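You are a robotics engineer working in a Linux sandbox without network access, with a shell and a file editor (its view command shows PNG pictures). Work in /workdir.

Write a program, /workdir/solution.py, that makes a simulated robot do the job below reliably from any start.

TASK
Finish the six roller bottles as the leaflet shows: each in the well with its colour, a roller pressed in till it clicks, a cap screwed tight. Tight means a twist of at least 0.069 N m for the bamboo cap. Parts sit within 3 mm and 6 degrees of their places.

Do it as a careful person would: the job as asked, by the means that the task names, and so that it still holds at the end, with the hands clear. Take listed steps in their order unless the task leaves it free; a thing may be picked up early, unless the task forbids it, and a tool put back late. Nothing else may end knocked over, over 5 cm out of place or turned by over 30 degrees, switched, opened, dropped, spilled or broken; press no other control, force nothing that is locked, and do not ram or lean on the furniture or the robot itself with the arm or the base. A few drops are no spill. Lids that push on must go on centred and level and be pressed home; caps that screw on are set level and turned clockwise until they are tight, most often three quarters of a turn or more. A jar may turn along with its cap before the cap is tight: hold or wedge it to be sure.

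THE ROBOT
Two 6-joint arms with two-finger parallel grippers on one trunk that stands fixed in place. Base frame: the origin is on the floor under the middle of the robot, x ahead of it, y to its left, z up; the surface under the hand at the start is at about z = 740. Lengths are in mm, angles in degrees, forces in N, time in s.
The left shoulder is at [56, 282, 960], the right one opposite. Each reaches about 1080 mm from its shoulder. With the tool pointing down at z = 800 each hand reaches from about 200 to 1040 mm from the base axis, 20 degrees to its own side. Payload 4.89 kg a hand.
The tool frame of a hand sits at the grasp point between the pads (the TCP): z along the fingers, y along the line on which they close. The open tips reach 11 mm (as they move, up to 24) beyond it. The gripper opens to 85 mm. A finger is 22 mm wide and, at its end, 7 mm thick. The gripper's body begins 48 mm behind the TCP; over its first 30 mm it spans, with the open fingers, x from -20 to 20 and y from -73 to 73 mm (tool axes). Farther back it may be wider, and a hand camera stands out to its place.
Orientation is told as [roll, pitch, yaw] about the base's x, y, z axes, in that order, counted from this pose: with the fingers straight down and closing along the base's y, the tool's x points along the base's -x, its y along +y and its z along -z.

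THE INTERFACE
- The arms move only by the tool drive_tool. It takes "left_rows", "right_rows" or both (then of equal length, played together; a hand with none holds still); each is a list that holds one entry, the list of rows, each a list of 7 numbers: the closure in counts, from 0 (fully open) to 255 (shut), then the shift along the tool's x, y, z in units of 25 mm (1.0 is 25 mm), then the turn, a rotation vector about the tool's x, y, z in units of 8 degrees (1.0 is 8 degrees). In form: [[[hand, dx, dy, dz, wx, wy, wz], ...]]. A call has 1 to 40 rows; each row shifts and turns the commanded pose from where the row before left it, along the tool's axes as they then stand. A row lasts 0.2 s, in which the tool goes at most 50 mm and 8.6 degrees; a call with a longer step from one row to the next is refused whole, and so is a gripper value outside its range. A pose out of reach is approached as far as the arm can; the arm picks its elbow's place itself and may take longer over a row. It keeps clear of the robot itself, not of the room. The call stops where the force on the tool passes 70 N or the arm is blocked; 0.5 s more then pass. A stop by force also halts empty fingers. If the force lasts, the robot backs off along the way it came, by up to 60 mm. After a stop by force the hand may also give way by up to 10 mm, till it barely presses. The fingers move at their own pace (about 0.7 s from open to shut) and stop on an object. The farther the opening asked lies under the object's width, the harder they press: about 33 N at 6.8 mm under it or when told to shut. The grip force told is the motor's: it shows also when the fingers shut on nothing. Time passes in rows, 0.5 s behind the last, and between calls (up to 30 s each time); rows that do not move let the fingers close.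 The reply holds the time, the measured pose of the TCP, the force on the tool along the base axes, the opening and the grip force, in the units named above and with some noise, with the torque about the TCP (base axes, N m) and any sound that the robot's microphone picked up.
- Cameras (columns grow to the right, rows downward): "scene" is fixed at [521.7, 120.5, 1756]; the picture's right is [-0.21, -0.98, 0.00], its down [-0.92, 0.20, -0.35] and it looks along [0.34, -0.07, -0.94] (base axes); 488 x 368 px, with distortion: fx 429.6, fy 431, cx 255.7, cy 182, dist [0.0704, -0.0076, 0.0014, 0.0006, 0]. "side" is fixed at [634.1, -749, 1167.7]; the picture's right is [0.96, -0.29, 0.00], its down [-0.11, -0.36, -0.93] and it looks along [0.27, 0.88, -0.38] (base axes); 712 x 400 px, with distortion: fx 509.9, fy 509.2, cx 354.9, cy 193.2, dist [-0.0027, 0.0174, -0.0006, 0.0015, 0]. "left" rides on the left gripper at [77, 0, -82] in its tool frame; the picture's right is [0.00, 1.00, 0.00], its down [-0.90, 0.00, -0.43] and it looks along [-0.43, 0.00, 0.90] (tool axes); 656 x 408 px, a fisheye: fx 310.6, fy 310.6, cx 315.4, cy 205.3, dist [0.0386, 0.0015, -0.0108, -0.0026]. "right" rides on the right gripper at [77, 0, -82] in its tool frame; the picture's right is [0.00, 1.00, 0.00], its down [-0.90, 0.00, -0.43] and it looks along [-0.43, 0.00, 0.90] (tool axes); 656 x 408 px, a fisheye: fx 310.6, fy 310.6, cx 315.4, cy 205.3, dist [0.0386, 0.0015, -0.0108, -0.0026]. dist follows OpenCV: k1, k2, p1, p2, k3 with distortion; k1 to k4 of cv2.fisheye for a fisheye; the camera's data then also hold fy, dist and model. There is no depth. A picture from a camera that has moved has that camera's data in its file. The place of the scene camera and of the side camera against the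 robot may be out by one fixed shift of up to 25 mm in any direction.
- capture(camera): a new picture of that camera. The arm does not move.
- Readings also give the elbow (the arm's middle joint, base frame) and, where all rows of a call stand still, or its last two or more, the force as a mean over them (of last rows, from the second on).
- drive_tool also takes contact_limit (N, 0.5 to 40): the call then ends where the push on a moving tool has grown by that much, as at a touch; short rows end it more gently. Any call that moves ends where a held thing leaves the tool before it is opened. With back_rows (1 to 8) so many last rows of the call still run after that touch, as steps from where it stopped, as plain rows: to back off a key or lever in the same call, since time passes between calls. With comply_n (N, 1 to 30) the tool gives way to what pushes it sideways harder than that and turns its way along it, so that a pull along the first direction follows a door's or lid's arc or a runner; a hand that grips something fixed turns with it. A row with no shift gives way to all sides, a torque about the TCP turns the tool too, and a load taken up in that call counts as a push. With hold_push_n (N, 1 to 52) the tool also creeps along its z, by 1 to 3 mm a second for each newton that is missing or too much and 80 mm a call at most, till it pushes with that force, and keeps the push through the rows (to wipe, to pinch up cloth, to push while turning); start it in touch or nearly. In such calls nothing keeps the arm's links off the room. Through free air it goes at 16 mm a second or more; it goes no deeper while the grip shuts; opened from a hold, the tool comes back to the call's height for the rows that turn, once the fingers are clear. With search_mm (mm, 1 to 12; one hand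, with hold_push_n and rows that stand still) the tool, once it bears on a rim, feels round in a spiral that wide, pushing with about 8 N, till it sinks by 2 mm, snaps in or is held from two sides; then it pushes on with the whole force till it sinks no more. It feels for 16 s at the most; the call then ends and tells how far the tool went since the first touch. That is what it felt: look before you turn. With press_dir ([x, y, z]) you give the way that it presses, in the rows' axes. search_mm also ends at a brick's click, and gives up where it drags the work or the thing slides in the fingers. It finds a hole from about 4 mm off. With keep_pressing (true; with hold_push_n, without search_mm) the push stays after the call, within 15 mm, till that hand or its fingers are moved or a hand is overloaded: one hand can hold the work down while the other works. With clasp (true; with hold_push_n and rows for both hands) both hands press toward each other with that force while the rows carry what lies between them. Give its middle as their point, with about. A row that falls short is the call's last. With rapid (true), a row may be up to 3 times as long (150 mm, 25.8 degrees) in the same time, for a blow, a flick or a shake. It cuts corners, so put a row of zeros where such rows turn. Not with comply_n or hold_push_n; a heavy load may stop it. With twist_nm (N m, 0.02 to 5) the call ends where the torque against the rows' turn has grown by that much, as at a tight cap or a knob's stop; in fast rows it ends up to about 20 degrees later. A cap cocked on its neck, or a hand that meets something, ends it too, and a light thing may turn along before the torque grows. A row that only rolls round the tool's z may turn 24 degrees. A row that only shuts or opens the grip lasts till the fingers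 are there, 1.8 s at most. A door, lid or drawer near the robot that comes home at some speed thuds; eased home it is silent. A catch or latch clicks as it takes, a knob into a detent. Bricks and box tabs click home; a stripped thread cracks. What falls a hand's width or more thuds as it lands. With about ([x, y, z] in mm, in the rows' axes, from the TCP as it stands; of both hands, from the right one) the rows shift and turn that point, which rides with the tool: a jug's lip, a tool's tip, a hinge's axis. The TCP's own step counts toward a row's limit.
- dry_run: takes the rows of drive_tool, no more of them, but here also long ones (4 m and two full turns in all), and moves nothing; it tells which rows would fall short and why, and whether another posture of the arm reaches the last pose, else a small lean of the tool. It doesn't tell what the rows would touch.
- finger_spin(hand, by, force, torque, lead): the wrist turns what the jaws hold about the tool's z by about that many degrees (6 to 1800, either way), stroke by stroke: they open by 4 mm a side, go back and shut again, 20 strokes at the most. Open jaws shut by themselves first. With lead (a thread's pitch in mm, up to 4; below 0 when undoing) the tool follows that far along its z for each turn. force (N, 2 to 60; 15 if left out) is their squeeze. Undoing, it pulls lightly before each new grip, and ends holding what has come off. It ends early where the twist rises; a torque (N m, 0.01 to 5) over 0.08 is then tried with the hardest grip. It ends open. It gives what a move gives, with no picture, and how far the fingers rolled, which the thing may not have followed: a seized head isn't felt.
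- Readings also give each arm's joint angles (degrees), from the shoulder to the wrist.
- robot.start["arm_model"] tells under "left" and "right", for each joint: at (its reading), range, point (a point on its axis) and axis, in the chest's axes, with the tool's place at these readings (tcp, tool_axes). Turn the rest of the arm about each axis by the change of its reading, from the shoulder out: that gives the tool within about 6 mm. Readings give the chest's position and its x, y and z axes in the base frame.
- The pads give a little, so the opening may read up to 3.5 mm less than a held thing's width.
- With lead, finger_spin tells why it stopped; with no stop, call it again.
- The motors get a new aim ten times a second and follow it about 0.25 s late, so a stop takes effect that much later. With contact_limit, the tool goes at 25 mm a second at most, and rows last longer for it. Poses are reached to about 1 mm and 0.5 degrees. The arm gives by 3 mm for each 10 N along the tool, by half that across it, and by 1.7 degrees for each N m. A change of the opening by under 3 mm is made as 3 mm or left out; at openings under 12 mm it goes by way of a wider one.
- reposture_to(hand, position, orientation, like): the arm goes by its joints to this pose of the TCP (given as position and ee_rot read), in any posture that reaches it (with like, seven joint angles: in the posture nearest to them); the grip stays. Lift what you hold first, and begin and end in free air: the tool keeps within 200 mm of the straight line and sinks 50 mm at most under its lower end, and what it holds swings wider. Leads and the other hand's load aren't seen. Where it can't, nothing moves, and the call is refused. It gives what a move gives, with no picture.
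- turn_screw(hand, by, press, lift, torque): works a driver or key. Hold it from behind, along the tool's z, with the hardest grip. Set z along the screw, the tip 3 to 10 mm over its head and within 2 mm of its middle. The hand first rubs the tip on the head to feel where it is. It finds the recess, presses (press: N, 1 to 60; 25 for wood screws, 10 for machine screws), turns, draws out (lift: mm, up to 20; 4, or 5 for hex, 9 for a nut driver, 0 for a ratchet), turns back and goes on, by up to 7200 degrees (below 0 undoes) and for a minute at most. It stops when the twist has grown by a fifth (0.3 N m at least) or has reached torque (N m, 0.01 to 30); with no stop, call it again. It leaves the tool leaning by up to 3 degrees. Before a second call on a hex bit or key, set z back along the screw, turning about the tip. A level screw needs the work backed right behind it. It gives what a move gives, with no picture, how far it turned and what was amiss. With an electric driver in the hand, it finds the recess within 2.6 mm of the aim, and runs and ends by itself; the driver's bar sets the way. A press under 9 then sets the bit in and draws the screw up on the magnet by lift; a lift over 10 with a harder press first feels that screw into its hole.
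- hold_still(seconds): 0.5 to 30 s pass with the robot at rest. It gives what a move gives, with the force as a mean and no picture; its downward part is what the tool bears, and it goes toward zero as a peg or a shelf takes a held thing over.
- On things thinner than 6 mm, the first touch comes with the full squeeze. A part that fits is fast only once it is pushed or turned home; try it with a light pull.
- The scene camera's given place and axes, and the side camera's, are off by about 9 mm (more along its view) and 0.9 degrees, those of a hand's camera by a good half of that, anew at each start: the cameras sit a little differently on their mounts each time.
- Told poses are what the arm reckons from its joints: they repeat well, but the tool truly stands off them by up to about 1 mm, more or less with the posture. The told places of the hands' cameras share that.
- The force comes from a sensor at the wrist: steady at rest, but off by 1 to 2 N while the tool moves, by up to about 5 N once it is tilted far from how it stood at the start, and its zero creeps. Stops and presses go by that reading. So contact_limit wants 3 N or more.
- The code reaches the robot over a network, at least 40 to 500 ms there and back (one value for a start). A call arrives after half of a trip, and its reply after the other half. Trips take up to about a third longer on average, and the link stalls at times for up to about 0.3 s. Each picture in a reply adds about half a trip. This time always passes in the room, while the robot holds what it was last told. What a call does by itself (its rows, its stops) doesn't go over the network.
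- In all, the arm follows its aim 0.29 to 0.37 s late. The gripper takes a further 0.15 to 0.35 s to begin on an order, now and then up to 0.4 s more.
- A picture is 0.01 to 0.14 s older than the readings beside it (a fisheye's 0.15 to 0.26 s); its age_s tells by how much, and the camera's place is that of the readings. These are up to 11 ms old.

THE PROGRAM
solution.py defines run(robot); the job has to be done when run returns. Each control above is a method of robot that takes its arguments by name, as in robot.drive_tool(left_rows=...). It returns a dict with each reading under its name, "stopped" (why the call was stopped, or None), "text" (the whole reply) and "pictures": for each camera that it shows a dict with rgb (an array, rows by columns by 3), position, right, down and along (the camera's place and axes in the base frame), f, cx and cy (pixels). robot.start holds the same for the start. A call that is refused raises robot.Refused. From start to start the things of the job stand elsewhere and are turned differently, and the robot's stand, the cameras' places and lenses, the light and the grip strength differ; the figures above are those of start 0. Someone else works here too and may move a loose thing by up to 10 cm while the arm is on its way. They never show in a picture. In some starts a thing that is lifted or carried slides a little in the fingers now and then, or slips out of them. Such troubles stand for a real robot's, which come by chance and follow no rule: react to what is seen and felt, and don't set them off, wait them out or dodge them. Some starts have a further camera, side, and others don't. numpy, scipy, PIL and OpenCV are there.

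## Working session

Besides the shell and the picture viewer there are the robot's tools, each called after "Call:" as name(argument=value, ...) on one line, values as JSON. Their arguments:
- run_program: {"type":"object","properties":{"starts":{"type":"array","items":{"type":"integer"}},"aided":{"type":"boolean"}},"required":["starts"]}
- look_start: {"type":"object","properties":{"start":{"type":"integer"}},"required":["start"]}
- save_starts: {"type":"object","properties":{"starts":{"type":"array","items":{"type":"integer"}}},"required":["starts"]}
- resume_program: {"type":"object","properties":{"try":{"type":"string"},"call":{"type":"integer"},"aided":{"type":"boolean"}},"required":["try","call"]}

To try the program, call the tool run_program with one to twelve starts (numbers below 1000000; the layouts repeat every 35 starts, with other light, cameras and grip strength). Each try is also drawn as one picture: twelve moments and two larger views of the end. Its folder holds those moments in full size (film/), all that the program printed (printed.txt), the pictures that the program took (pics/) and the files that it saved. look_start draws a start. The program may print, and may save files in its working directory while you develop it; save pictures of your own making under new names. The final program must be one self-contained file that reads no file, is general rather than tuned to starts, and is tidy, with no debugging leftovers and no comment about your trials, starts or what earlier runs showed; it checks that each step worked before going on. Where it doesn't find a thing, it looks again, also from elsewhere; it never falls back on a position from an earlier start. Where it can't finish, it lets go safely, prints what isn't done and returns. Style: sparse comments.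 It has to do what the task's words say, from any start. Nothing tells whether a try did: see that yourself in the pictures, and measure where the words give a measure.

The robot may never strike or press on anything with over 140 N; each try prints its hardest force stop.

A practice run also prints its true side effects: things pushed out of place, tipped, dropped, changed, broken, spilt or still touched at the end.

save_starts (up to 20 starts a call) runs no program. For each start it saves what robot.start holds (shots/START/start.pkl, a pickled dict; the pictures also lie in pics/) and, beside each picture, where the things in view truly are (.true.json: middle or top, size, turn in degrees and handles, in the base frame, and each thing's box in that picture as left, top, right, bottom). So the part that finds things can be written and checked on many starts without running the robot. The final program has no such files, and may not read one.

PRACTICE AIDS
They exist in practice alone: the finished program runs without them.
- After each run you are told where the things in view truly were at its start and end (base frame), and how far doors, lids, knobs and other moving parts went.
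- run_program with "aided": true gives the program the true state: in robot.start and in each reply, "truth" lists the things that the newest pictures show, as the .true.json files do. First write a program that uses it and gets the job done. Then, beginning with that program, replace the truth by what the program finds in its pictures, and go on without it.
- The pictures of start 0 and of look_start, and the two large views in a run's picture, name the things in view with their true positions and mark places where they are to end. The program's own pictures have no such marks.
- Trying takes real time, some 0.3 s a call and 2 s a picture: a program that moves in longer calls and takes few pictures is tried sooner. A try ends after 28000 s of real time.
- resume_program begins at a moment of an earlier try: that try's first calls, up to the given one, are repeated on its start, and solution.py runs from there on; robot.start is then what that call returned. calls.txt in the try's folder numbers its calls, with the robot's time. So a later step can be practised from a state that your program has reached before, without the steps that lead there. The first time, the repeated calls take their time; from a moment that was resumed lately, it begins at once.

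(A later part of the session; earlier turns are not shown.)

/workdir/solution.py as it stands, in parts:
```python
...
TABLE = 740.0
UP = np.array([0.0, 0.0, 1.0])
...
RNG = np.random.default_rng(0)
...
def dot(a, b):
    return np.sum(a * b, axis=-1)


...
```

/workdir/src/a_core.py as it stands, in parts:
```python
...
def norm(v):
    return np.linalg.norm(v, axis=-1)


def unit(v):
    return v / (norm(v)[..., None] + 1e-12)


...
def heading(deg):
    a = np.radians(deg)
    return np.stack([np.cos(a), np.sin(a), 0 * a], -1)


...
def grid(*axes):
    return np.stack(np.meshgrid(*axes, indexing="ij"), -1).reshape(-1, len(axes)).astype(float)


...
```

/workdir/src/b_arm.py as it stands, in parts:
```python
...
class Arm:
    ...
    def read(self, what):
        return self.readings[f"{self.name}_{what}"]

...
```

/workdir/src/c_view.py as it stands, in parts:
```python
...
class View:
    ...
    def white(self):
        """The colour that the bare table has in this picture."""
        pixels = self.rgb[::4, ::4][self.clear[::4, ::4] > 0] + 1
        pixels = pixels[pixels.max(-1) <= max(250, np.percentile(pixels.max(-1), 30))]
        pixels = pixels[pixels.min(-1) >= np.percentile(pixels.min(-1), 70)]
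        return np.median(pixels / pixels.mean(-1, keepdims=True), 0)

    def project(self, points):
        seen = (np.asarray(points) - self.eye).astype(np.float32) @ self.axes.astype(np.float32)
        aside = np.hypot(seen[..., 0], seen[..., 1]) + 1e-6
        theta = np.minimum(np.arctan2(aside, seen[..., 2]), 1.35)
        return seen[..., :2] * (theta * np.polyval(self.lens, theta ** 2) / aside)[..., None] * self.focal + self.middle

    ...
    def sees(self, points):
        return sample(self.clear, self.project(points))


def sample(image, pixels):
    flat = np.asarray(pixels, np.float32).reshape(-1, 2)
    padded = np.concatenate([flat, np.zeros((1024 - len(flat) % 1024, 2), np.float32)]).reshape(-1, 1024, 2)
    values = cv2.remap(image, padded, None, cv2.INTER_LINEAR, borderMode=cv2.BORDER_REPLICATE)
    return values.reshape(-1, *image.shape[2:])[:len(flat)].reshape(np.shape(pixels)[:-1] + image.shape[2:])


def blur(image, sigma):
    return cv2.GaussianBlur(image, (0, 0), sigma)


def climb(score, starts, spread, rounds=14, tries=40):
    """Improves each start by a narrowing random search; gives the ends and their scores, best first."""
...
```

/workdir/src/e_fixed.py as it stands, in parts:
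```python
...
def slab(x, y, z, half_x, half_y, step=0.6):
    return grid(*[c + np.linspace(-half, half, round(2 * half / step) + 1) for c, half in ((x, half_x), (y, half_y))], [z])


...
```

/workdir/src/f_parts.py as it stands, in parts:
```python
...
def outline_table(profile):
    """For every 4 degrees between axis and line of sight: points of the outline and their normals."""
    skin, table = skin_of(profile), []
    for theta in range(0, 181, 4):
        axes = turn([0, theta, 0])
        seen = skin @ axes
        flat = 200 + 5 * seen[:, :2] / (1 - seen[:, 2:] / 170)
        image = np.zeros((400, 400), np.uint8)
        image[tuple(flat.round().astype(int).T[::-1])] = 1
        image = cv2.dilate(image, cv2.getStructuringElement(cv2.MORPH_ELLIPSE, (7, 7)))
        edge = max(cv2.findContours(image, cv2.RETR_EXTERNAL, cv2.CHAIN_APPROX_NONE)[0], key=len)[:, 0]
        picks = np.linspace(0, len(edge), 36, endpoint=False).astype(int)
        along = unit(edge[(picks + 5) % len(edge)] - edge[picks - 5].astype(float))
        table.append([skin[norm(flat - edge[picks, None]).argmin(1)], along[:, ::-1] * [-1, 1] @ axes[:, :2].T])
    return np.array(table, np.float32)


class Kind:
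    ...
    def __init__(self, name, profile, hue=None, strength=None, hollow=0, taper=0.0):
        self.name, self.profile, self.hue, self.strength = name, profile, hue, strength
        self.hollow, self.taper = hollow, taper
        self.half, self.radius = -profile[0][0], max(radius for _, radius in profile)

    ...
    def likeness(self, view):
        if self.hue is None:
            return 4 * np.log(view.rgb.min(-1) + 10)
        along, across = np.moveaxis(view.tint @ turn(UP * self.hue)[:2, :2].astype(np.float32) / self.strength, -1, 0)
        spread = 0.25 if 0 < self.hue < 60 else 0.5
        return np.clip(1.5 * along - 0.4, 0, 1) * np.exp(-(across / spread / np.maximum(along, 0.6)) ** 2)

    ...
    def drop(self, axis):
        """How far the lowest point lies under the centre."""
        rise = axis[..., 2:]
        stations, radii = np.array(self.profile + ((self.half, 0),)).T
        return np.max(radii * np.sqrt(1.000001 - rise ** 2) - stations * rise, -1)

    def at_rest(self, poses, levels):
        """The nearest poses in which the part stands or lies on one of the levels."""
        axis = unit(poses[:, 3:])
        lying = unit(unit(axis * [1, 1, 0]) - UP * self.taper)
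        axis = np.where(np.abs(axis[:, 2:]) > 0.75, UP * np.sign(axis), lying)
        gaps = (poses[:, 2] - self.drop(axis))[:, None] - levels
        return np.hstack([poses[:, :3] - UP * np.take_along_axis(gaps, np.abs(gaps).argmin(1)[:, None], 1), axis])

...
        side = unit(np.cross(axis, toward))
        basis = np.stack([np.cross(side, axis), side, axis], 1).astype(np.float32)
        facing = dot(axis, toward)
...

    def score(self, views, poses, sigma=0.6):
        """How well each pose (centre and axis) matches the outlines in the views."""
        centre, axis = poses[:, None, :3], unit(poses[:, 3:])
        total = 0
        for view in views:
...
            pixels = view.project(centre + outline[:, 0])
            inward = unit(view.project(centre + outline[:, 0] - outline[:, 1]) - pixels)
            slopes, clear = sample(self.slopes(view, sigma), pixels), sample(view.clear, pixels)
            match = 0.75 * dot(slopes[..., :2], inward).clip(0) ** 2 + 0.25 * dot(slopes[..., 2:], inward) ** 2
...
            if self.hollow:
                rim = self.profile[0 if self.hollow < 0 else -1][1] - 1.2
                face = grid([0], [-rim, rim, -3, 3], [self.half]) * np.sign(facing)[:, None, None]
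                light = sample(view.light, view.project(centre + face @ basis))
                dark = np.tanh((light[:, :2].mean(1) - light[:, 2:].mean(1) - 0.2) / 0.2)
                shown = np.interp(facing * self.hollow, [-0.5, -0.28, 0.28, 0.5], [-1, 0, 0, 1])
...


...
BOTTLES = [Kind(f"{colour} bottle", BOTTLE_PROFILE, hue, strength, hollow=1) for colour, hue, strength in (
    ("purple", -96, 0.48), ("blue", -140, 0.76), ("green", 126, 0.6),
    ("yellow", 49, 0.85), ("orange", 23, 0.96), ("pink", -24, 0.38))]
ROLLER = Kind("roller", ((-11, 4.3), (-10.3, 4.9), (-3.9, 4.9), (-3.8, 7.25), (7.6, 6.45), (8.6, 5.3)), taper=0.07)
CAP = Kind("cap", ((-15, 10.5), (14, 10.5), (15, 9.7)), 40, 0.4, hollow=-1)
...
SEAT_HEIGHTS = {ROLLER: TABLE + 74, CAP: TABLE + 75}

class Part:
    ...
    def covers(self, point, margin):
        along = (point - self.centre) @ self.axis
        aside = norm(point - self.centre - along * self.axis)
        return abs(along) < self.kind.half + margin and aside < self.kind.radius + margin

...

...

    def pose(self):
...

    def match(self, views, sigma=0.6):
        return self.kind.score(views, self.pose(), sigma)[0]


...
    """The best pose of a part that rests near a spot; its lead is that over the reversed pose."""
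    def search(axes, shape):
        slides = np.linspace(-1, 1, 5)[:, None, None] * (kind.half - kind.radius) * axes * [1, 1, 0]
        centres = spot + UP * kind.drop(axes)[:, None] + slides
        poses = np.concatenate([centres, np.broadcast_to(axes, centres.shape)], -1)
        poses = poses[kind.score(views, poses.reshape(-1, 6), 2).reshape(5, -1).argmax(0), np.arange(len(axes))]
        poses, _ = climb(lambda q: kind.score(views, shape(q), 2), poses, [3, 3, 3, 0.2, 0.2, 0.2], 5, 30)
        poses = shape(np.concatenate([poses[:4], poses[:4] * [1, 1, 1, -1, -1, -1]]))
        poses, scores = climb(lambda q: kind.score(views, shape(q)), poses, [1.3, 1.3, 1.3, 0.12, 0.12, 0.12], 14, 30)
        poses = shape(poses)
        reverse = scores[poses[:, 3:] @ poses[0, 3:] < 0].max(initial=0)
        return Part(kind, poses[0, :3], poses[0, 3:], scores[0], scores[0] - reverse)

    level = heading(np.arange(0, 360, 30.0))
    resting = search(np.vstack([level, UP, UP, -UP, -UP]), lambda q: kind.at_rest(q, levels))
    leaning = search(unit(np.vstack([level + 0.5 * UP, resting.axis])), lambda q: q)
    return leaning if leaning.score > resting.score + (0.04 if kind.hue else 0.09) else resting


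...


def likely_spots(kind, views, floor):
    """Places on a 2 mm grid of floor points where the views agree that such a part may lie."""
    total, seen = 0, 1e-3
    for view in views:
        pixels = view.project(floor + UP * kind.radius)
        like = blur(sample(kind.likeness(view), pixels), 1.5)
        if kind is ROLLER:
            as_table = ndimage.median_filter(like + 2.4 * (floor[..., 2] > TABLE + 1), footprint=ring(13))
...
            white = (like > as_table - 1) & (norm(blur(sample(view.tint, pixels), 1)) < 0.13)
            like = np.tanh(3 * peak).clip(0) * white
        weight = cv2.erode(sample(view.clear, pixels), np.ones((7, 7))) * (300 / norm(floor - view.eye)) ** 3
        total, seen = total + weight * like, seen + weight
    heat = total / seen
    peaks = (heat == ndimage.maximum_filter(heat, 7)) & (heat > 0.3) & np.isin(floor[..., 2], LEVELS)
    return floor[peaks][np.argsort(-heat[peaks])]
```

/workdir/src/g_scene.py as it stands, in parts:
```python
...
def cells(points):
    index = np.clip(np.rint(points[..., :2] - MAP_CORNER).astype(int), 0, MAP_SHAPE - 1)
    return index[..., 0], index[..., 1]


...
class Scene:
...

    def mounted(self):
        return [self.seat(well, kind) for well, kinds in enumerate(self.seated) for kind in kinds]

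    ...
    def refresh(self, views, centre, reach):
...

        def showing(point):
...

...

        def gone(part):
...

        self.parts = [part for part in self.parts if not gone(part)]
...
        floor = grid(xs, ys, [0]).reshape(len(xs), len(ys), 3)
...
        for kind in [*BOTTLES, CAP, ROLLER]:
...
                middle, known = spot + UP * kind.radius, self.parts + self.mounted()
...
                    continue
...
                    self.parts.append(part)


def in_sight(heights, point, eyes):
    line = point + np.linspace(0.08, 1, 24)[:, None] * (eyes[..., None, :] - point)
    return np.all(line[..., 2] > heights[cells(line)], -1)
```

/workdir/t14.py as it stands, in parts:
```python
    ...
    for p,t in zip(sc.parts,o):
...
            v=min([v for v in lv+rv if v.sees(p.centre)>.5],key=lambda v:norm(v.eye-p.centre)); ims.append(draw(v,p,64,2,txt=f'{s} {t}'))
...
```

View /workdir/v/a.png

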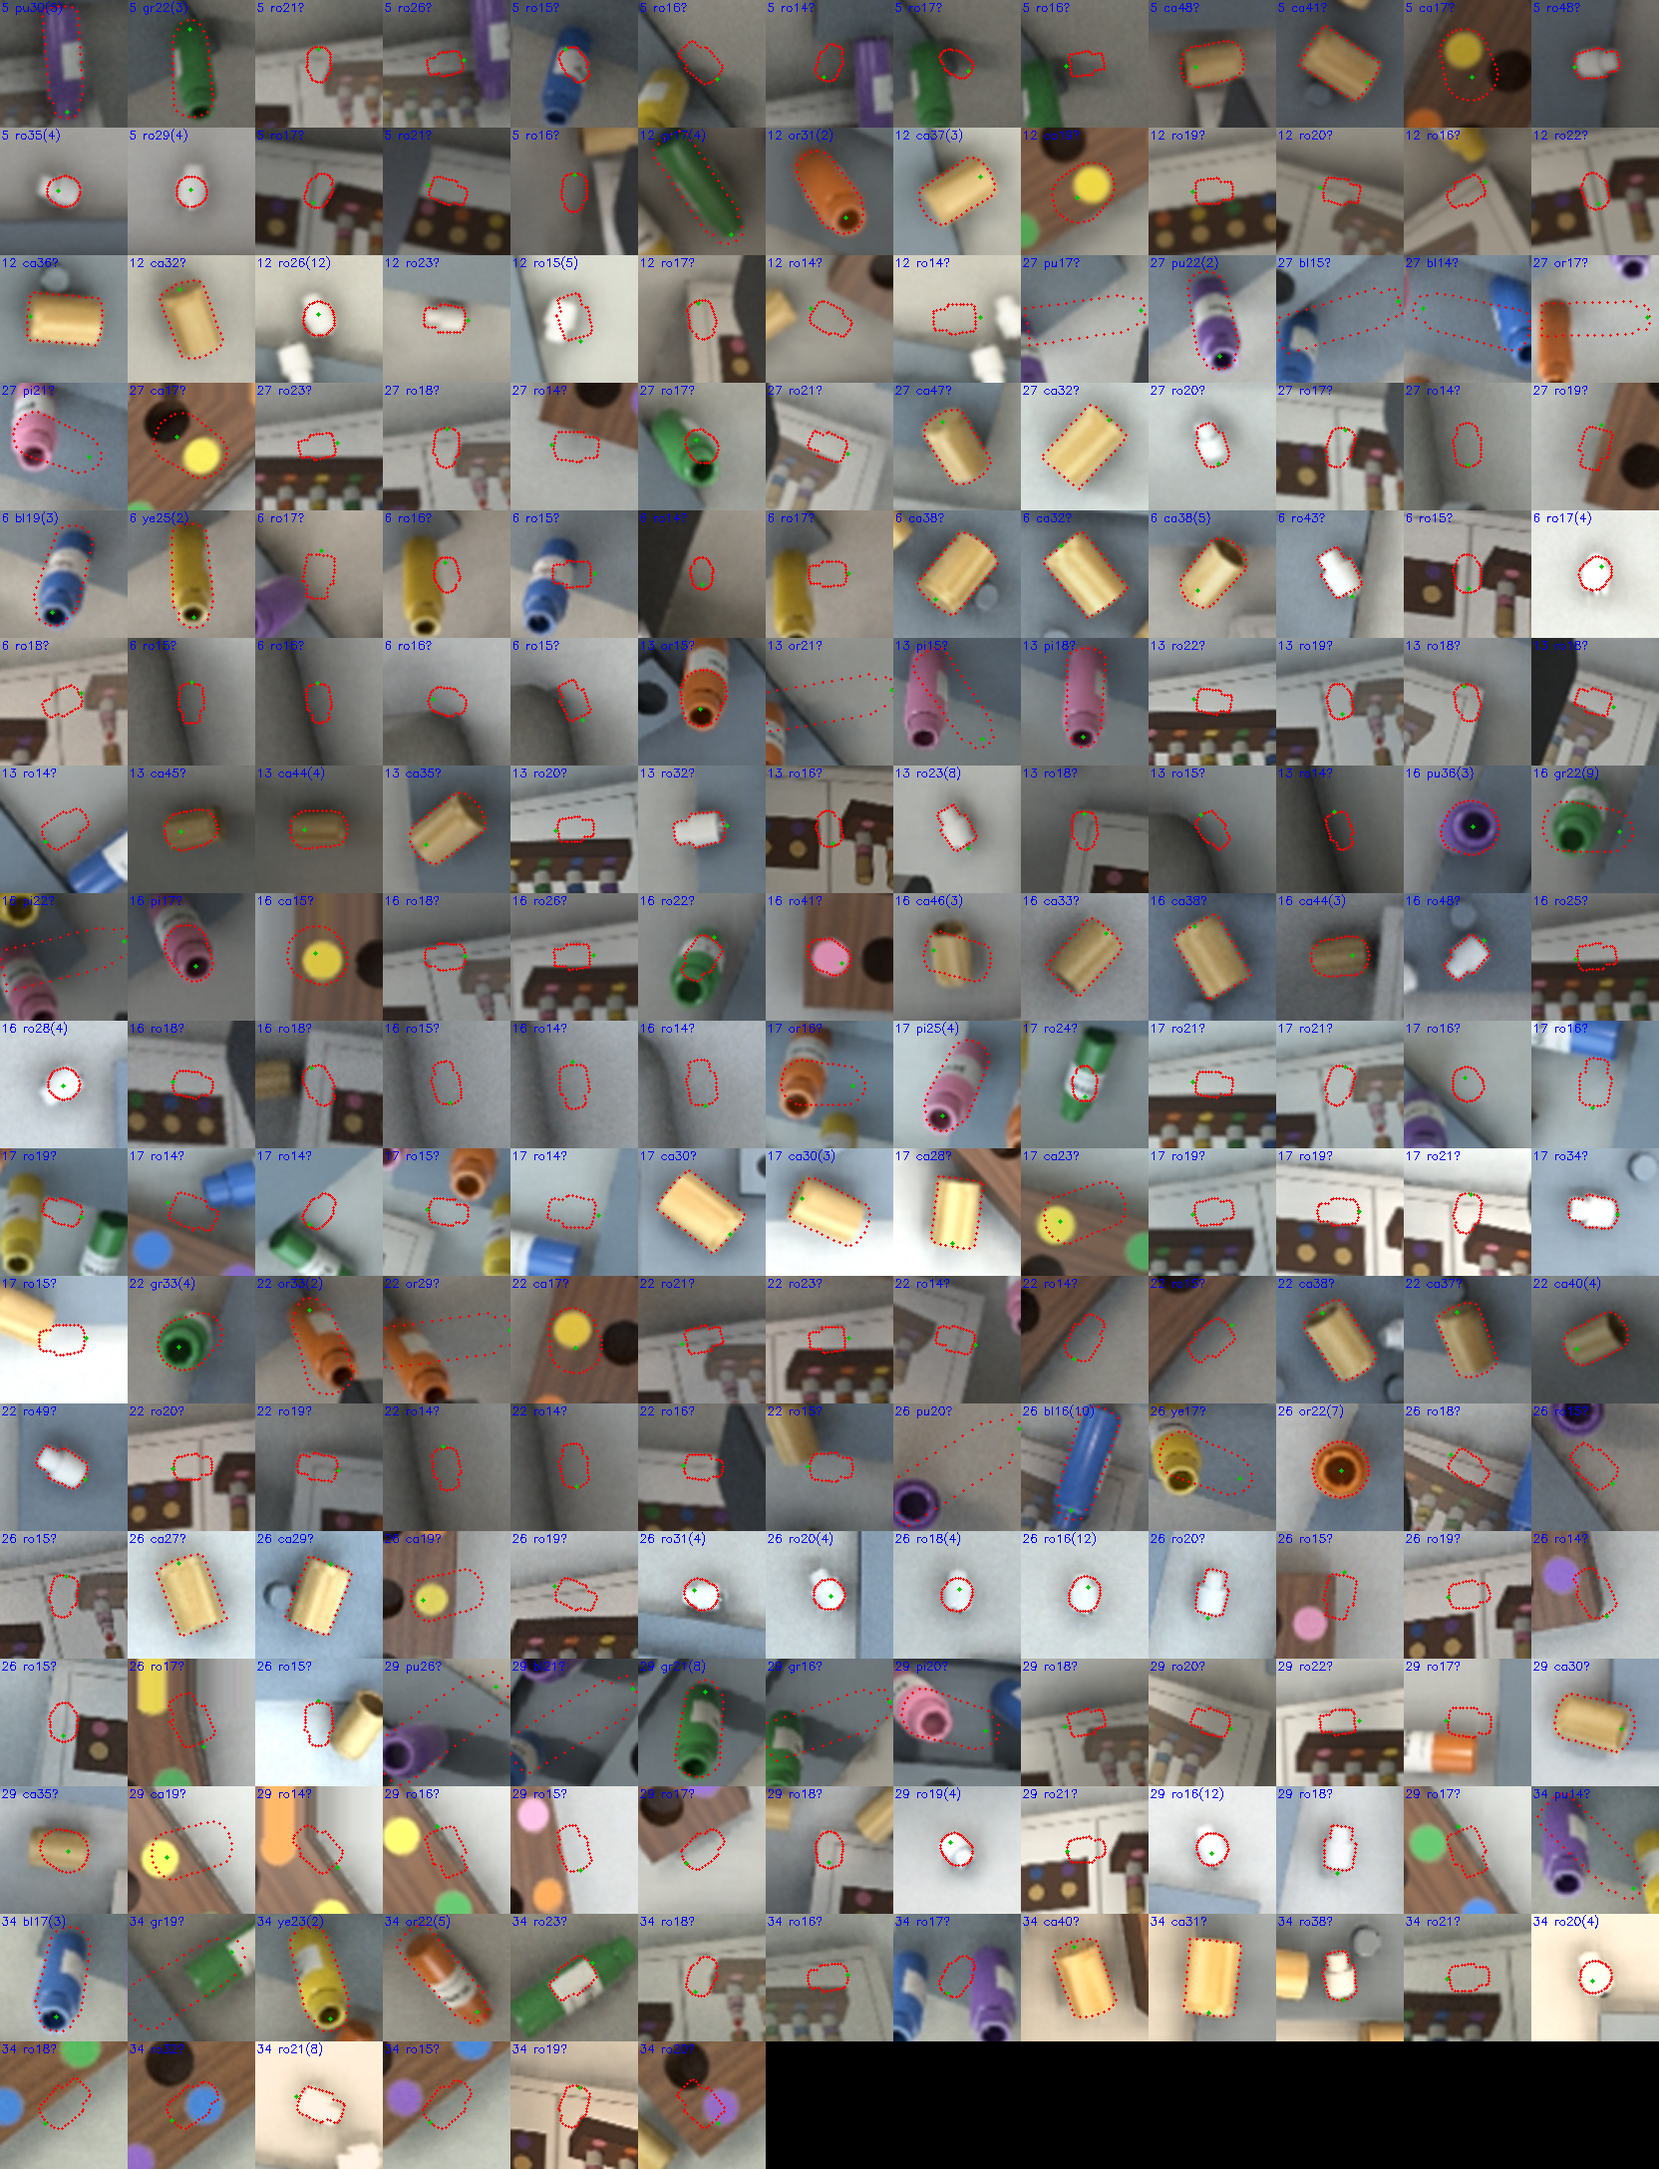

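```bash
cd /workdir
python - <<'E'
s=open('/workdir/src/f_parts.py').read()
s=s.replace("total, seen = 0, 4\n","total = 0\n")
s=s.replace("            total, seen = total + dot(match, clear), seen + clear.sum(1)\n","            match = np.mean(match * clear + 0.1 * (1 - clear), 1)\n")
s=s.replace("                total = total + 0.2 * dark * shown * dot(match, clear)\n        return total / seen","                match = match * (1 + 0.2 * dark * shown)\n            total = total + match\n        return total / len(views) * (1 - 3 * self.taper * axis[:, 2] ** 2)")
a=s.index("    def fill(self"); b=s.index("    def match(self")
s=s[:a]+'''    def fill(self, view):
        """The share of the part that shows its colour; of a roller, that stands out white."""
        skin, like = self.skin(12, 8) - self.centre, self.kind.likeness(view)
        core = view.project(self.centre + 0.7 * skin)
        if self.kind is not ROLLER:
            return np.mean(sample(like, core) > 0.5) + 0.35 * (self.kind in BOTTLES)
        points, normals = self.kind.outline(view, self.pose())[0][0]
        around = sample(like, view.project(self.centre + points + 2 * normals))
        return np.mean(around < np.median(sample(like, core)) - 0.15) * np.mean(norm(sample(view.tint, core)) < 0.16)

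    def pose(self):
        return np.hstack([self.centre, self.axis])[None]

'''+s[b:]
s=s.replace("self.kind.score(views, np.hstack([self.centre, self.axis])[None], sigma)[0]","self.kind.score(views, self.pose(), sigma)[0]")
s=s.replace('''    def score(self, views, poses, sigma=0.6):''','''    def outline(self, view, poses):
        axis, toward = unit(poses[:, 3:]), unit(view.eye - poses[:, :3])
        side = unit(np.cross(axis, toward))
        basis = np.stack([np.cross(side, axis), side, axis], 1).astype(np.float32)
        facing = dot(axis, toward)
        row = np.rint(np.degrees(np.arccos(facing)) / 4).astype(int)
        return outline_table(self.profile)[row] @ basis[:, None], basis, facing

    def score(self, views, poses, sigma=0.6):''')
a=s.index("            toward = unit(view.eye - poses[:, :3])"); b=s.index("            pixels = view.project(centre + outline")
s=s[:a]+"            outline, basis, facing = self.outline(view, poses)\n"+s[b:]
s=s.replace("                facing = dot(axis, toward)\n                rim","                rim")
s=s.replace("def fit_part(kind, views, spot):","def fit_part(kind, views, spot, levels):").replace("kind.at_rest(q, [TABLE, PLATE, spot[2]])","kind.at_rest(q, levels)")
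s=s.replace("& (floor[..., 2] <= BLOCK_TOP)","& np.isin(floor[..., 2], LEVELS)")
s=s.replace("SEAT_HEIGHTS =","LEVELS = (TABLE, PLATE, PLATE + 9, PLATE + 12, BLOCK_TOP)\nSEAT_HEIGHTS =")
s=s.replace("self.hollow, self.taper, self.least = hollow, taper, 0.14","self.hollow, self.taper = hollow, taper")
s=s.replace('''            peak = np.min([like - (np.roll(like, step, (0, 1)) + np.roll(like, -step, (0, 1))) / 2
                           for step in np.array([(6, 0), (0, 6), (4, 4), (4, -4)])], 0)
''','''            peak = like - ndimage.percentile_filter(like, 75, footprint=ring(5))
''').replace("footprint=RING","footprint=ring(13)").replace("np.tanh(2.5 * peak)","np.tanh(3 * peak)")
s=s.replace("RING = (np.abs(norm(grid(range(-13, 14), range(-13, 14))) - 13) < 0.2).reshape(27, 27)\n","")
s=s.replace("def likely_spots(","def ring(radius):\n    return np.hypot(*np.mgrid[-radius:radius + 1, -radius:radius + 1]) == radius\n\n\ndef likely_spots(")
s=s.replace("ring = max(","edge = max(").replace("len(ring)","len(edge)").replace("ring[","edge[")
open('/workdir/src/f_parts.py','w').write(s)
s=open('/workdir/src/g_scene.py').read()
a=s.index("        def showing(point):"); b=s.index("def in_sight")
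s=s[:a]+'''        def showing(point):
            around = point + grid([-12, 12], [-12, 12], [0])
            good = [v for v in views if v.sees(around).min() > 0.5 and in_sight(heights, point, v.eye)]
            return sorted(good, key=lambda v: norm((v.eye - point) * [2, 2, 1]))[:3]

        def real(part):
            seen = showing(part.centre)
            return bool(seen) and part.match(seen, 1.5) > 0.12 and part.fill(seen[0]) > 0.7

        def gone(part):
            return np.all(np.abs(part.centre - centre)[:2] < reach) and showing(part.centre) and not real(part)

        self.parts = [part for part in self.parts if not gone(part)]
        xs, ys = (np.arange(c - r, c + r, 2.0) for c, r in zip(centre, np.broadcast_to(reach, 2) + 20))
        floor = grid(xs, ys, [0]).reshape(len(xs), len(ys), 3)
        floor[..., 2] = ndimage.grey_opening(heights[cells(floor)], 8)
        for kind in [*BOTTLES, CAP, ROLLER]:
            for spot in likely_spots(kind, views, floor)[:20]:
                middle, known = spot + UP * kind.radius, self.parts + self.mounted()
                if not showing(middle) or any(other.covers(middle, 2) for other in known):
                    continue
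                levels = np.intersect1d(heights[cells(spot + slab(0, 0, 0, 6, 6, 3))], LEVELS)
                part = fit_part(kind, showing(middle), spot, np.append(levels, spot[2]))
                if real(part) and not any(other.covers(part.centre, 3) for other in known):
                    self.parts.append(part)


'''+s[b:]
open('/workdir/src/g_scene.py','w').write(s)
s=open('/workdir/t14.py').read()
s=s.replace("if t[-1] in '?)':","if t[-1]==')' or t[-1]=='?' and (p.score<.25 or p.kind in BOTTLES):")
open('/workdir/t14.py','w').write(s)
E
python t14.py
```

```text
5 [ 865.  -269.6] pu24? bl22 bl19? gr18 ye29 or32 pi43 ca39 ca47 ca43? ca39 ca41(5) ro59 ro42 ro51? ro40 ro51 ro36 MISSED [('purple roller bottle', [1023.0, 183.0, 766.0])] 10.9 0.05
12 [815.1 -71. ] pu11? bl34 gr18(3) ye25 ye11? or32(3) or11? pi37 ca45 ca41 ca37? ca31 ca32? ca34 ro56 ro42 ro38 ro30 ro24? ro16(5) MISSED [('purple roller bottle', [926.0, 525.0, 772.0])] 7.8 0.03
27 [ 815.6 -170.6] pu23(2) pu15? bl34 bl09? gr21 gr16? ye24 or28 pi24(3) ca32 ca34 ca53? ca33? ca38 ro56 ro53 ro53 ro49 ro25? ro38 MISSED [('bamboo cap', [802.0, -231.0, 758.0])] 10.8 0.03
6 [ 814.9 -269.2] pu25 bl19(3) bl15? gr16 ye26(2) or16 pi22 pi18? ca29 ca40? ca42 ca33? ca51 ro47? ro38 ro35 ro28 ro25 ro21 MISSED [('bamboo cap', [763.0, -160.0, 758.0])] 11.7 0.03
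13 [ 865.3 -269.2] pu32 bl19 gr25 ye26 or32 pi35 pi14? pi13? ca56? ca49 ca39 ca38? ca42 ca33 ro46 ro51 ro39 ro33? ro31 ro23 MISSED [] 9.0 0.03
16 [ 815.5 -170.3] pu30 bl28 bl19? gr23(7) ye39 ye11? or32 pi29 pi18? ca51(8) ca34? ca30 ca41? ca38 ca46(3) ro56 ro56? ro54 ro48 ro34 ro27 MISSED [('green roller bottle', [858.0, 260.0, 772.0]), ('bamboo cap', [932.0, 25.0, 750.0])] 9.2 0.03
17 [ 815.2 -219.5] pu22 pu11? bl22 ye22(3) or16? pi21 pi16? ro23? ca31? ca28(2) ca29? ro41 ro42 ro24 ro36? ro43 ro21(9) MISSED [('green roller bottle', [986.0, 361.0, 750.0]), ('orange roller bottle', [904.0, 276.0, 780.0]), ('bamboo cap', [863.0, -302.0, 758.0]), ('bamboo cap', [860.0, -105.0, 758.0]), ('steel roller', [943.0, -127.0, 755.0]), ('bamboo cap', [903.0, -115.0, 758.0])] 12.2 0.03
22 [ 815.2 -169.6] pu40 bl25 gr34(4) ye28 ye11? or29(8) pi15? pi25 pi16? ca40? ca46 ca29 ca38? ca48 ca42(4) ro57 ro41 ro54 ro51? ro28 ro22 MISSED [('orange roller bottle', [939.0, 504.0, 780.0])] 9.3 0.03
26 [ 815.  -170.4] bl26 gr19 ye17 ye20? or24(7) pi29 ca29? ca30? ca37 ca30 ca26 ca27 ro39 ro27 ro28 ro23 ro21? MISSED [('purple roller bottle', [782.0, 521.0, 772.0]), ('orange roller bottle', [772.0, 266.0, 780.0]), ('steel roller', [614.0, -62.0, 747.0])] 13.5 0.03
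29 [ 815.2 -169.9] pu25(4) bl35 gr22 ye23 or22 pi32 pi27? ca34? ca37 ca37? ca45 ca31 ca26 ro42 ro42 ro26 ro22 ro19? ro17(3) MISSED [] 13.6 0.03
34 [ 815.4 -170. ] pu20(4) pu15? bl18(3) bl14? gr18? ye23(2) or23 pi24 ca34 ca41? ro45? ro47 ro26 ro22 ro30 ro48 MISSED [('green roller bottle', [873.0, 562.0, 750.0]), ('bamboo cap', [763.0, -54.0, 758.0]), ('bamboo cap', [918.0, -279.0, 758.0]), ('bamboo cap', [750.0, -260.0, 758.0])] 12.8 0.03
```

View /workdir/v/a.png

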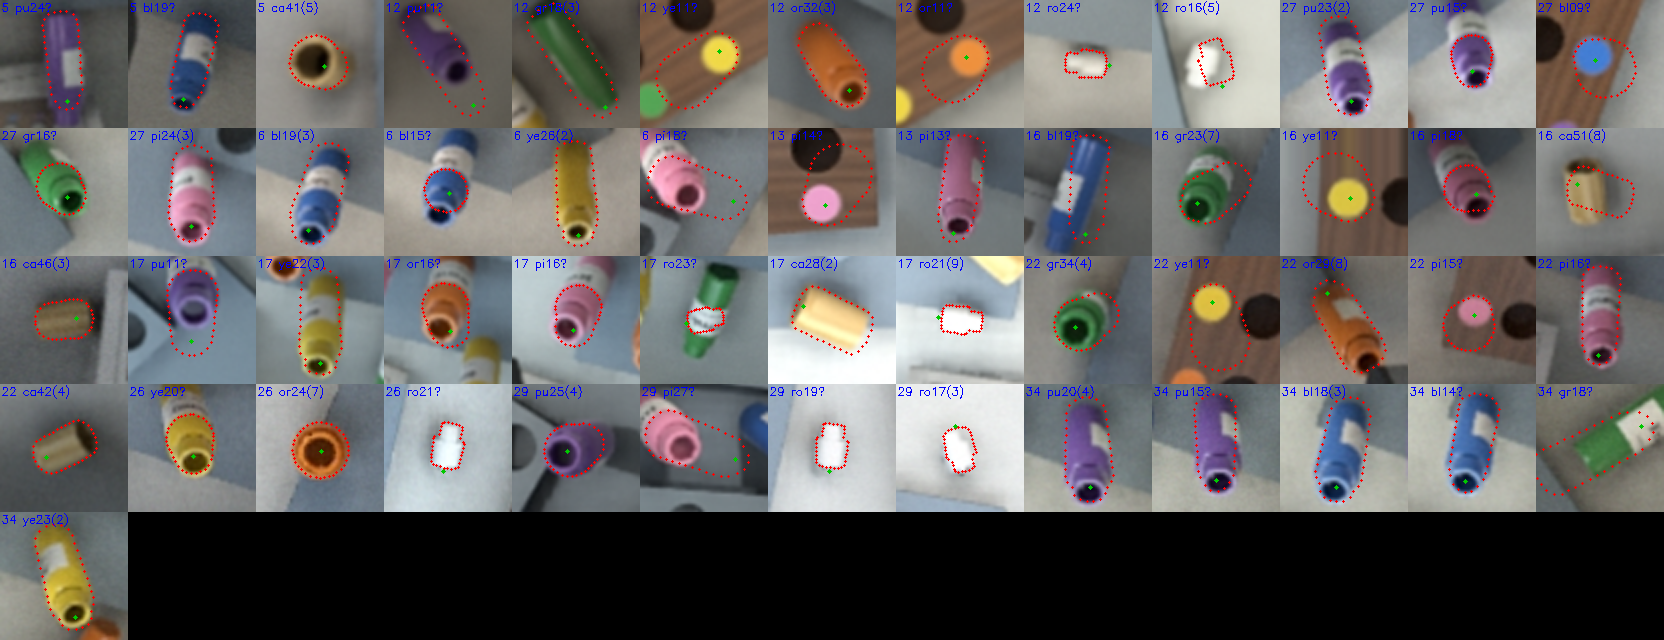

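```bash
cd /workdir && python - <<'E'
s=open('/workdir/src/f_parts.py').read()
a=s.index("    def search(axes, shape):"); b=s.index("        poses = shape(poses)\n")
s=s[:a]+'''    def search(axes, shape):
        slides = RNG.uniform(-1, 1, (50, len(axes), 1)) * (kind.half - 6) * axes + RNG.normal(0, 3, (50, len(axes), 3))
        centres = spot + UP * kind.drop(axes)[:, None] + slides * [1, 1, 0]
        poses = np.concatenate([centres, np.broadcast_to(axes, centres.shape)], -1)
        scores = kind.score(views, poses.reshape(-1, 6), 2).reshape(50, -1)
        poses = poses[scores.argmax(0), np.arange(len(axes))][np.argsort(-scores.max(0))[:10]]
        spread = np.repeat([1, 1 / kind.half], 3)
        poses, _ = climb(lambda q: kind.score(views, shape(q), 2), poses, 3 * spread, 6, 30)
        poses = shape(np.concatenate([poses[:3], poses[:3] * [1, 1, 1, -1, -1, -1]]))
        poses, scores = climb(lambda q: kind.score(views, shape(q)), poses, 1.4 * spread, 14, 30)
'''+s[b:]
s=s.replace("level = heading(np.arange(0, 360, 30.0))","level = heading(np.arange(0, 360, 360 / 23))")
s=s.replace('''            return np.mean(sample(like, core) > 0.5) + 0.35 * (self.kind in BOTTLES)''','''            unlabelled = np.abs(skin @ self.axis + 2) > 13 * (self.kind in BOTTLES)
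            return np.mean(sample(like, core[unlabelled]) > 0.25)''')
s=s.replace('''        like = blur(sample(kind.likeness(view), pixels), 1.5)
        if kind is ROLLER:''','''        like = blur(sample(kind.likeness(view), pixels), kind.radius / 4.5)
        if kind in BOTTLES:
            shoulder = blur(sample(kind.likeness(view), view.project(floor + UP * 50)), 2)
            like = like * (0.6 + 0.4 * shoulder)
        if kind is ROLLER:''')
open('/workdir/src/f_parts.py','w').write(s)
s=open('/workdir/src/g_scene.py').read()
s=s.replace("part.match(seen, 1.5) > 0.12 and","part.match(seen, 2) > (0.2 if part.kind is CAP else 0.13) and")
s=s.replace('''                    self.parts.append(part)
''','''                    self.parts.append(part)
            if kind in BOTTLES:
                for double in sorted(self.loose(kind), key=lambda part: -part.score)[1:]:
                    self.parts.remove(double)
''')
s=s.replace('''    def mounted(self):''','''    def loose(self, kind):
        return [part for part in self.parts if part.kind is kind]

    def mounted(self):''')
s=s.replace("floor)[:20]:","floor)[:3 if kind in BOTTLES else 16]:")
open('/workdir/src/g_scene.py','w').write(s)
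E
python t14.py | cut -c1-330
```

```text
5 [ 865.  -269.6] pu24? bl22 gr23(4) ye28 or32 pi43 ro16? ca39 ca43? ca39 ca47 ca41(3) ro59 ro42 ro51? ro40 ro51 ro36 MISSED [('purple roller bottle', [1023.0, 183.0, 766.0])] 12.1 0.05
12 [815.1 -71.1] bl34 gr18(3) ye27 or32(3) pi37 ca43(2) ca20? ca48 ca31 ca37? ca32? ca34 ro56 ro42 ro38 ro30 ro24? MISSED [('purple roller bottle', [926.0, 525.0, 772.0]), ('steel roller', [767.0, 65.0, 747.0])] 9.5 0.03
27 [ 815.5 -170.6] pu23(2) bl33 gr21 ye24 or28 pi29(2) ca32 ca34 ca53? ca33? ca38 ca40(2) ro56 ro53 ro53 ro49 ro25? ro38 MISSED [] 8.4 0.03
6 [ 814.9 -269.1] pu29 bl19(3) gr16 ye26(2) or24(4) pi22 ca40? ca29 ca42 ca33? ca30 ca39 ro47? ro38 ro35 ro28 ro25 ro21 MISSED [] 9.3 0.03
13 [ 865.3 -269.2] pu32 bl19 gr32(2) ye26 or33 pi35(2) ca51? ca48(5) ca39 ca42 ca37? ca33 ro46 ro51 ro39 ro33? ro31 ro23 MISSED [] 8.7 0.03
16 [ 815.5 -170.4] pu37(4) bl28 gr29(4) ye39 or32 pi29 ca19? ro19? ca38 ca34? ca41? ca30 ca51(2) ca46(3) ro56 ro56? ro54 ro48 ro34 ro27 MISSED [] 9.3 0.03
17 [ 815.1 -219.6] bl22 pi30(2) ro23? ca31? ca29(2) ca28 ca29? ro41 ro42 ro24 ro36? ro43 ro21(9) MISSED [('purple roller bottle', [857.0, 461.0, 780.0]), ('green roller bottle', [986.0, 361.0, 750.0]), ('yellow roller bottle', [951.0, 305.0, 780.0]), ('orange roller bottle', [904.0, 276.0, 780.0]), ('bamboo cap', [860.0, -105.0,
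22 [ 815.2 -169.6] pu40 bl30(4) gr34(4) ye28 ca46 ca40? ca38? ca29 ca37 ca49 ro57 ro41 ro54 ro51? ro28 ro22 MISSED [('orange roller bottle', [939.0, 504.0, 780.0]), ('pink roller bottle', [940.0, 331.0, 780.0])] 9.9 0.03
26 [ 815.1 -170.4] bl26 gr19 ye17 or24(7) pi36 ca29? ca30? ca30 ca37 ca26 ca26 ro39 ro27 ro28 MISSED [('purple roller bottle', [782.0, 521.0, 772.0]), ('orange roller bottle', [772.0, 266.0, 780.0]), ('steel roller', [651.0, -292.0, 747.0]), ('steel roller', [614.0, -62.0, 747.0])] 11.5 0.03
29 [ 815.2 -169.9] pu27(4) bl35 gr28(4) ye23(3) or22 pi32 ca34? ca37 ca37? ca46 ca31 ca31(5) ca25? ro42 ro42 ro26 ro21 MISSED [('steel roller', [663.0, -78.0, 747.0])] 9.8 0.03
34 [ 815.4 -170. ] pu20(4) bl18(3) gr13(3) ye28(3) pi24 ca34 ca41? ca33? ca27 ro45? ro47 ro26 ro22 ro48 ro30 MISSED [('orange roller bottle', [976.0, 431.0, 750.0]), ('bamboo cap', [918.0, -279.0, 758.0]), ('bamboo cap', [750.0, -260.0, 758.0])] 10.8 0.03
```

```bash
cd /workdir && tail -n 32 runs/009_start0/printed.txt | cut -c1-260; tail -n 14 runs/009_start0/calls.txt | cut -c1-260
```

```text
r turn t 153.6 [587.8, 60.2, 837.3] [0.1, 0.1, 116.2] F [-1.7, -1.3, 11.3] T [-0.09, 0.14, 0.0] w 20.4 32.6  
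   truth [('yellow ro', [589.0, 59.0, 778.0], -140.0, 0), ('bamboo ca', [589.0, 60.0, 820.0], 170.0, 0)]
r turn t 156.0 [587.9, 60.3, 836.7] [-0.2, 0.1, 52.3] F [0.4, -0.6, 10.2] T [-0.2, 0.06, 0.01] w 20.4 32.5  
   truth [('yellow ro', [588.0, 59.0, 778.0], -141.0, 0), ('bamboo ca', [588.0, 60.0, 819.0], 106.0, 0)]
r turn t 158.6 [588.2, 60.1, 836.3] [-0.2, 0.0, -11.9] F [0.5, -1.2, 9.8] T [-0.2, -0.02, 0.01] w 20.4 33.3  
   truth [('yellow ro', [588.0, 60.0, 778.0], -143.0, 0), ('bamboo ca', [588.0, 60.0, 819.0], 42.0, 0)]
r turn t 161.0 [587.4, 59.8, 835.9] [-0.1, -0.2, -75.8] F [-0.7, -1.1, 8.8] T [-0.11, 0.08, 0.0] w 20.4 33.0  
   truth [('yellow ro', [588.0, 60.0, 778.0], -144.0, 0), ('bamboo ca', [588.0, 60.0, 819.0], -22.0, 0)]
r turn t 163.5 [587.4, 60.3, 835.5] [-0.1, -0.5, -139.8] F [-1.5, -0.7, 8.8] T [-0.14, 0.08, 0.02] w 20.4 33.0  
   truth [('yellow ro', [588.0, 60.0, 778.0], -146.0, 1), ('bamboo ca', [589.0, 61.0, 818.0], -86.0, 1)]
r grip 166 t 165.6 [587.4, 60.3, 835.5] [-0.1, -0.5, -139.8] F [0.2, 0.5, 0.3] T [-0.08, 0.03, 0.0] w 29.2 0.1  
r back t 169.6 [587.4, 60.2, 831.2] [0.0, 0.0, -179.7] F [0.3, 0.5, 0.3] T [-0.07, 0.05, -0.01] w 29.2 0.1  
r grip 255 t 171.1 [587.4, 60.2, 831.3] [0.0, 0.0, -179.8] F [0.0, 0.8, 0.1] T [-0.1, 0.01, -0.01] w 20.4 33.0  
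r turn t 173.9 [587.8, 60.1, 827.1] [-0.2, 0.1, 100.3] F [-3.0, -4.6, 24.5] T [-0.16, 0.25, 0.02] w 20.0 32.5  
   truth [('yellow ro', [589.0, 60.0, 778.0], -147.0, 0), ('bamboo ca', [588.0, 60.0, 818.0], -157.0, 0)]
r turn t 176.7 [587.6, 60.3, 826.5] [0.0, -0.3, 20.3] F [-1.7, -2.0, 23.7] T [-0.03, 0.11, 0.01] w 20.0 32.6  
   truth [('yellow ro', [589.0, 60.0, 778.0], -147.0, 0), ('bamboo ca', [589.0, 60.0, 817.0], 124.0, 0)]
r turn t 179.6 [587.6, 60.6, 826.0] [0.1, 0.1, -59.9] F [-1.9, -1.4, 23.1] T [-0.28, -0.01, 0.02] w 20.0 32.7  
   truth [('yellow ro', [589.0, 60.0, 778.0], -148.0, 0), ('bamboo ca', [589.0, 60.0, 816.0], 44.0, 0)]
r turn t 182.4 [587.9, 60.4, 825.0] [-0.1, 0.2, -139.5] F [-1.7, -1.5, 23.6] T [-0.18, 0.1, 0.01] w 20.0 33.0  
   truth [('yellow ro', [589.0, 60.0, 778.0], -148.0, 0), ('bamboo ca', [589.0, 60.0, 816.0], -36.0, 0)]
r grip 166 t 184.3 [587.7, 60.3, 825.0] [-0.1, 0.2, -139.6] F [0.1, 0.6, -0.3] T [-0.09, 0.03, 0.0] w 30.0 0.0  
r back t 188.3 [586.7, 60.1, 812.6] [-0.1, -0.1, -179.6] F [0.2, 0.2, -0.1] T [-0.04, 0.05, 0.0] w 30.0 0.0  
r grip 255 t 189.7 [586.7, 60.0, 812.6] [0.0, -0.1, -179.7] F [0.1, 0.1, 0.0] T [-0.04, 0.03, -0.01] w 20.0 32.8  
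r turn t 192.5 [588.1, 60.1, 788.4] [-0.2, -0.2, 100.3] F [-6.2, -7.3, 36.4] T [-0.11, 0.31, 0.07] w 20.4 32.4  
   truth [('yellow ro', [589.0, 60.0, 778.0], -161.0, 0), ('bamboo ca', [588.0, 60.0, 815.0], -121.0, 0)]
r turn t 195.6 [588.9, 60.7, 787.9] [0.1, -0.3, 20.8] F [-5.1, -6.6, 43.7] T [-0.1, 0.17, 0.33] w 20.4 32.0  
   truth [('yellow ro', [589.0, 60.0, 778.0], 148.0, 1), ('bamboo ca', [589.0, 61.0, 815.0], 160.0, 1)]
r turn t 198.4 [589.4, 58.8, 787.8] [-0.1, -0.6, -59.2] F [-5.9, -12.4, 46.9] T [-0.35, 0.18, 0.34] w 20.4 32.1  
   truth [('yellow ro', [589.0, 60.0, 778.0], 68.0, 1), ('bamboo ca', [590.0, 59.0, 815.0], 80.0, 2)]
r turn t 201.2 [588.3, 59.7, 787.5] [-0.1, 0.0, -139.0] F [-7.1, -8.9, 44.6] T [-0.2, 0.51, 0.43] w 20.4 32.4  
   truth [('yellow ro', [589.0, 60.0, 778.0], -12.0, 1), ('bamboo ca', [589.0, 59.0, 815.0], 0.0, 1)]
91 169.6 s drive_tool
92 171.1 s drive_tool
93 173.9 s drive_tool
94 176.7 s drive_tool
95 179.6 s drive_tool
96 182.4 s drive_tool
97 184.3 s drive_tool
98 188.3 s drive_tool
99 189.7 s drive_tool
100 192.5 s drive_tool
101 195.6 s drive_tool
102 198.4 s drive_tool
103 201.2 s drive_tool
104 201.5 s capture
```

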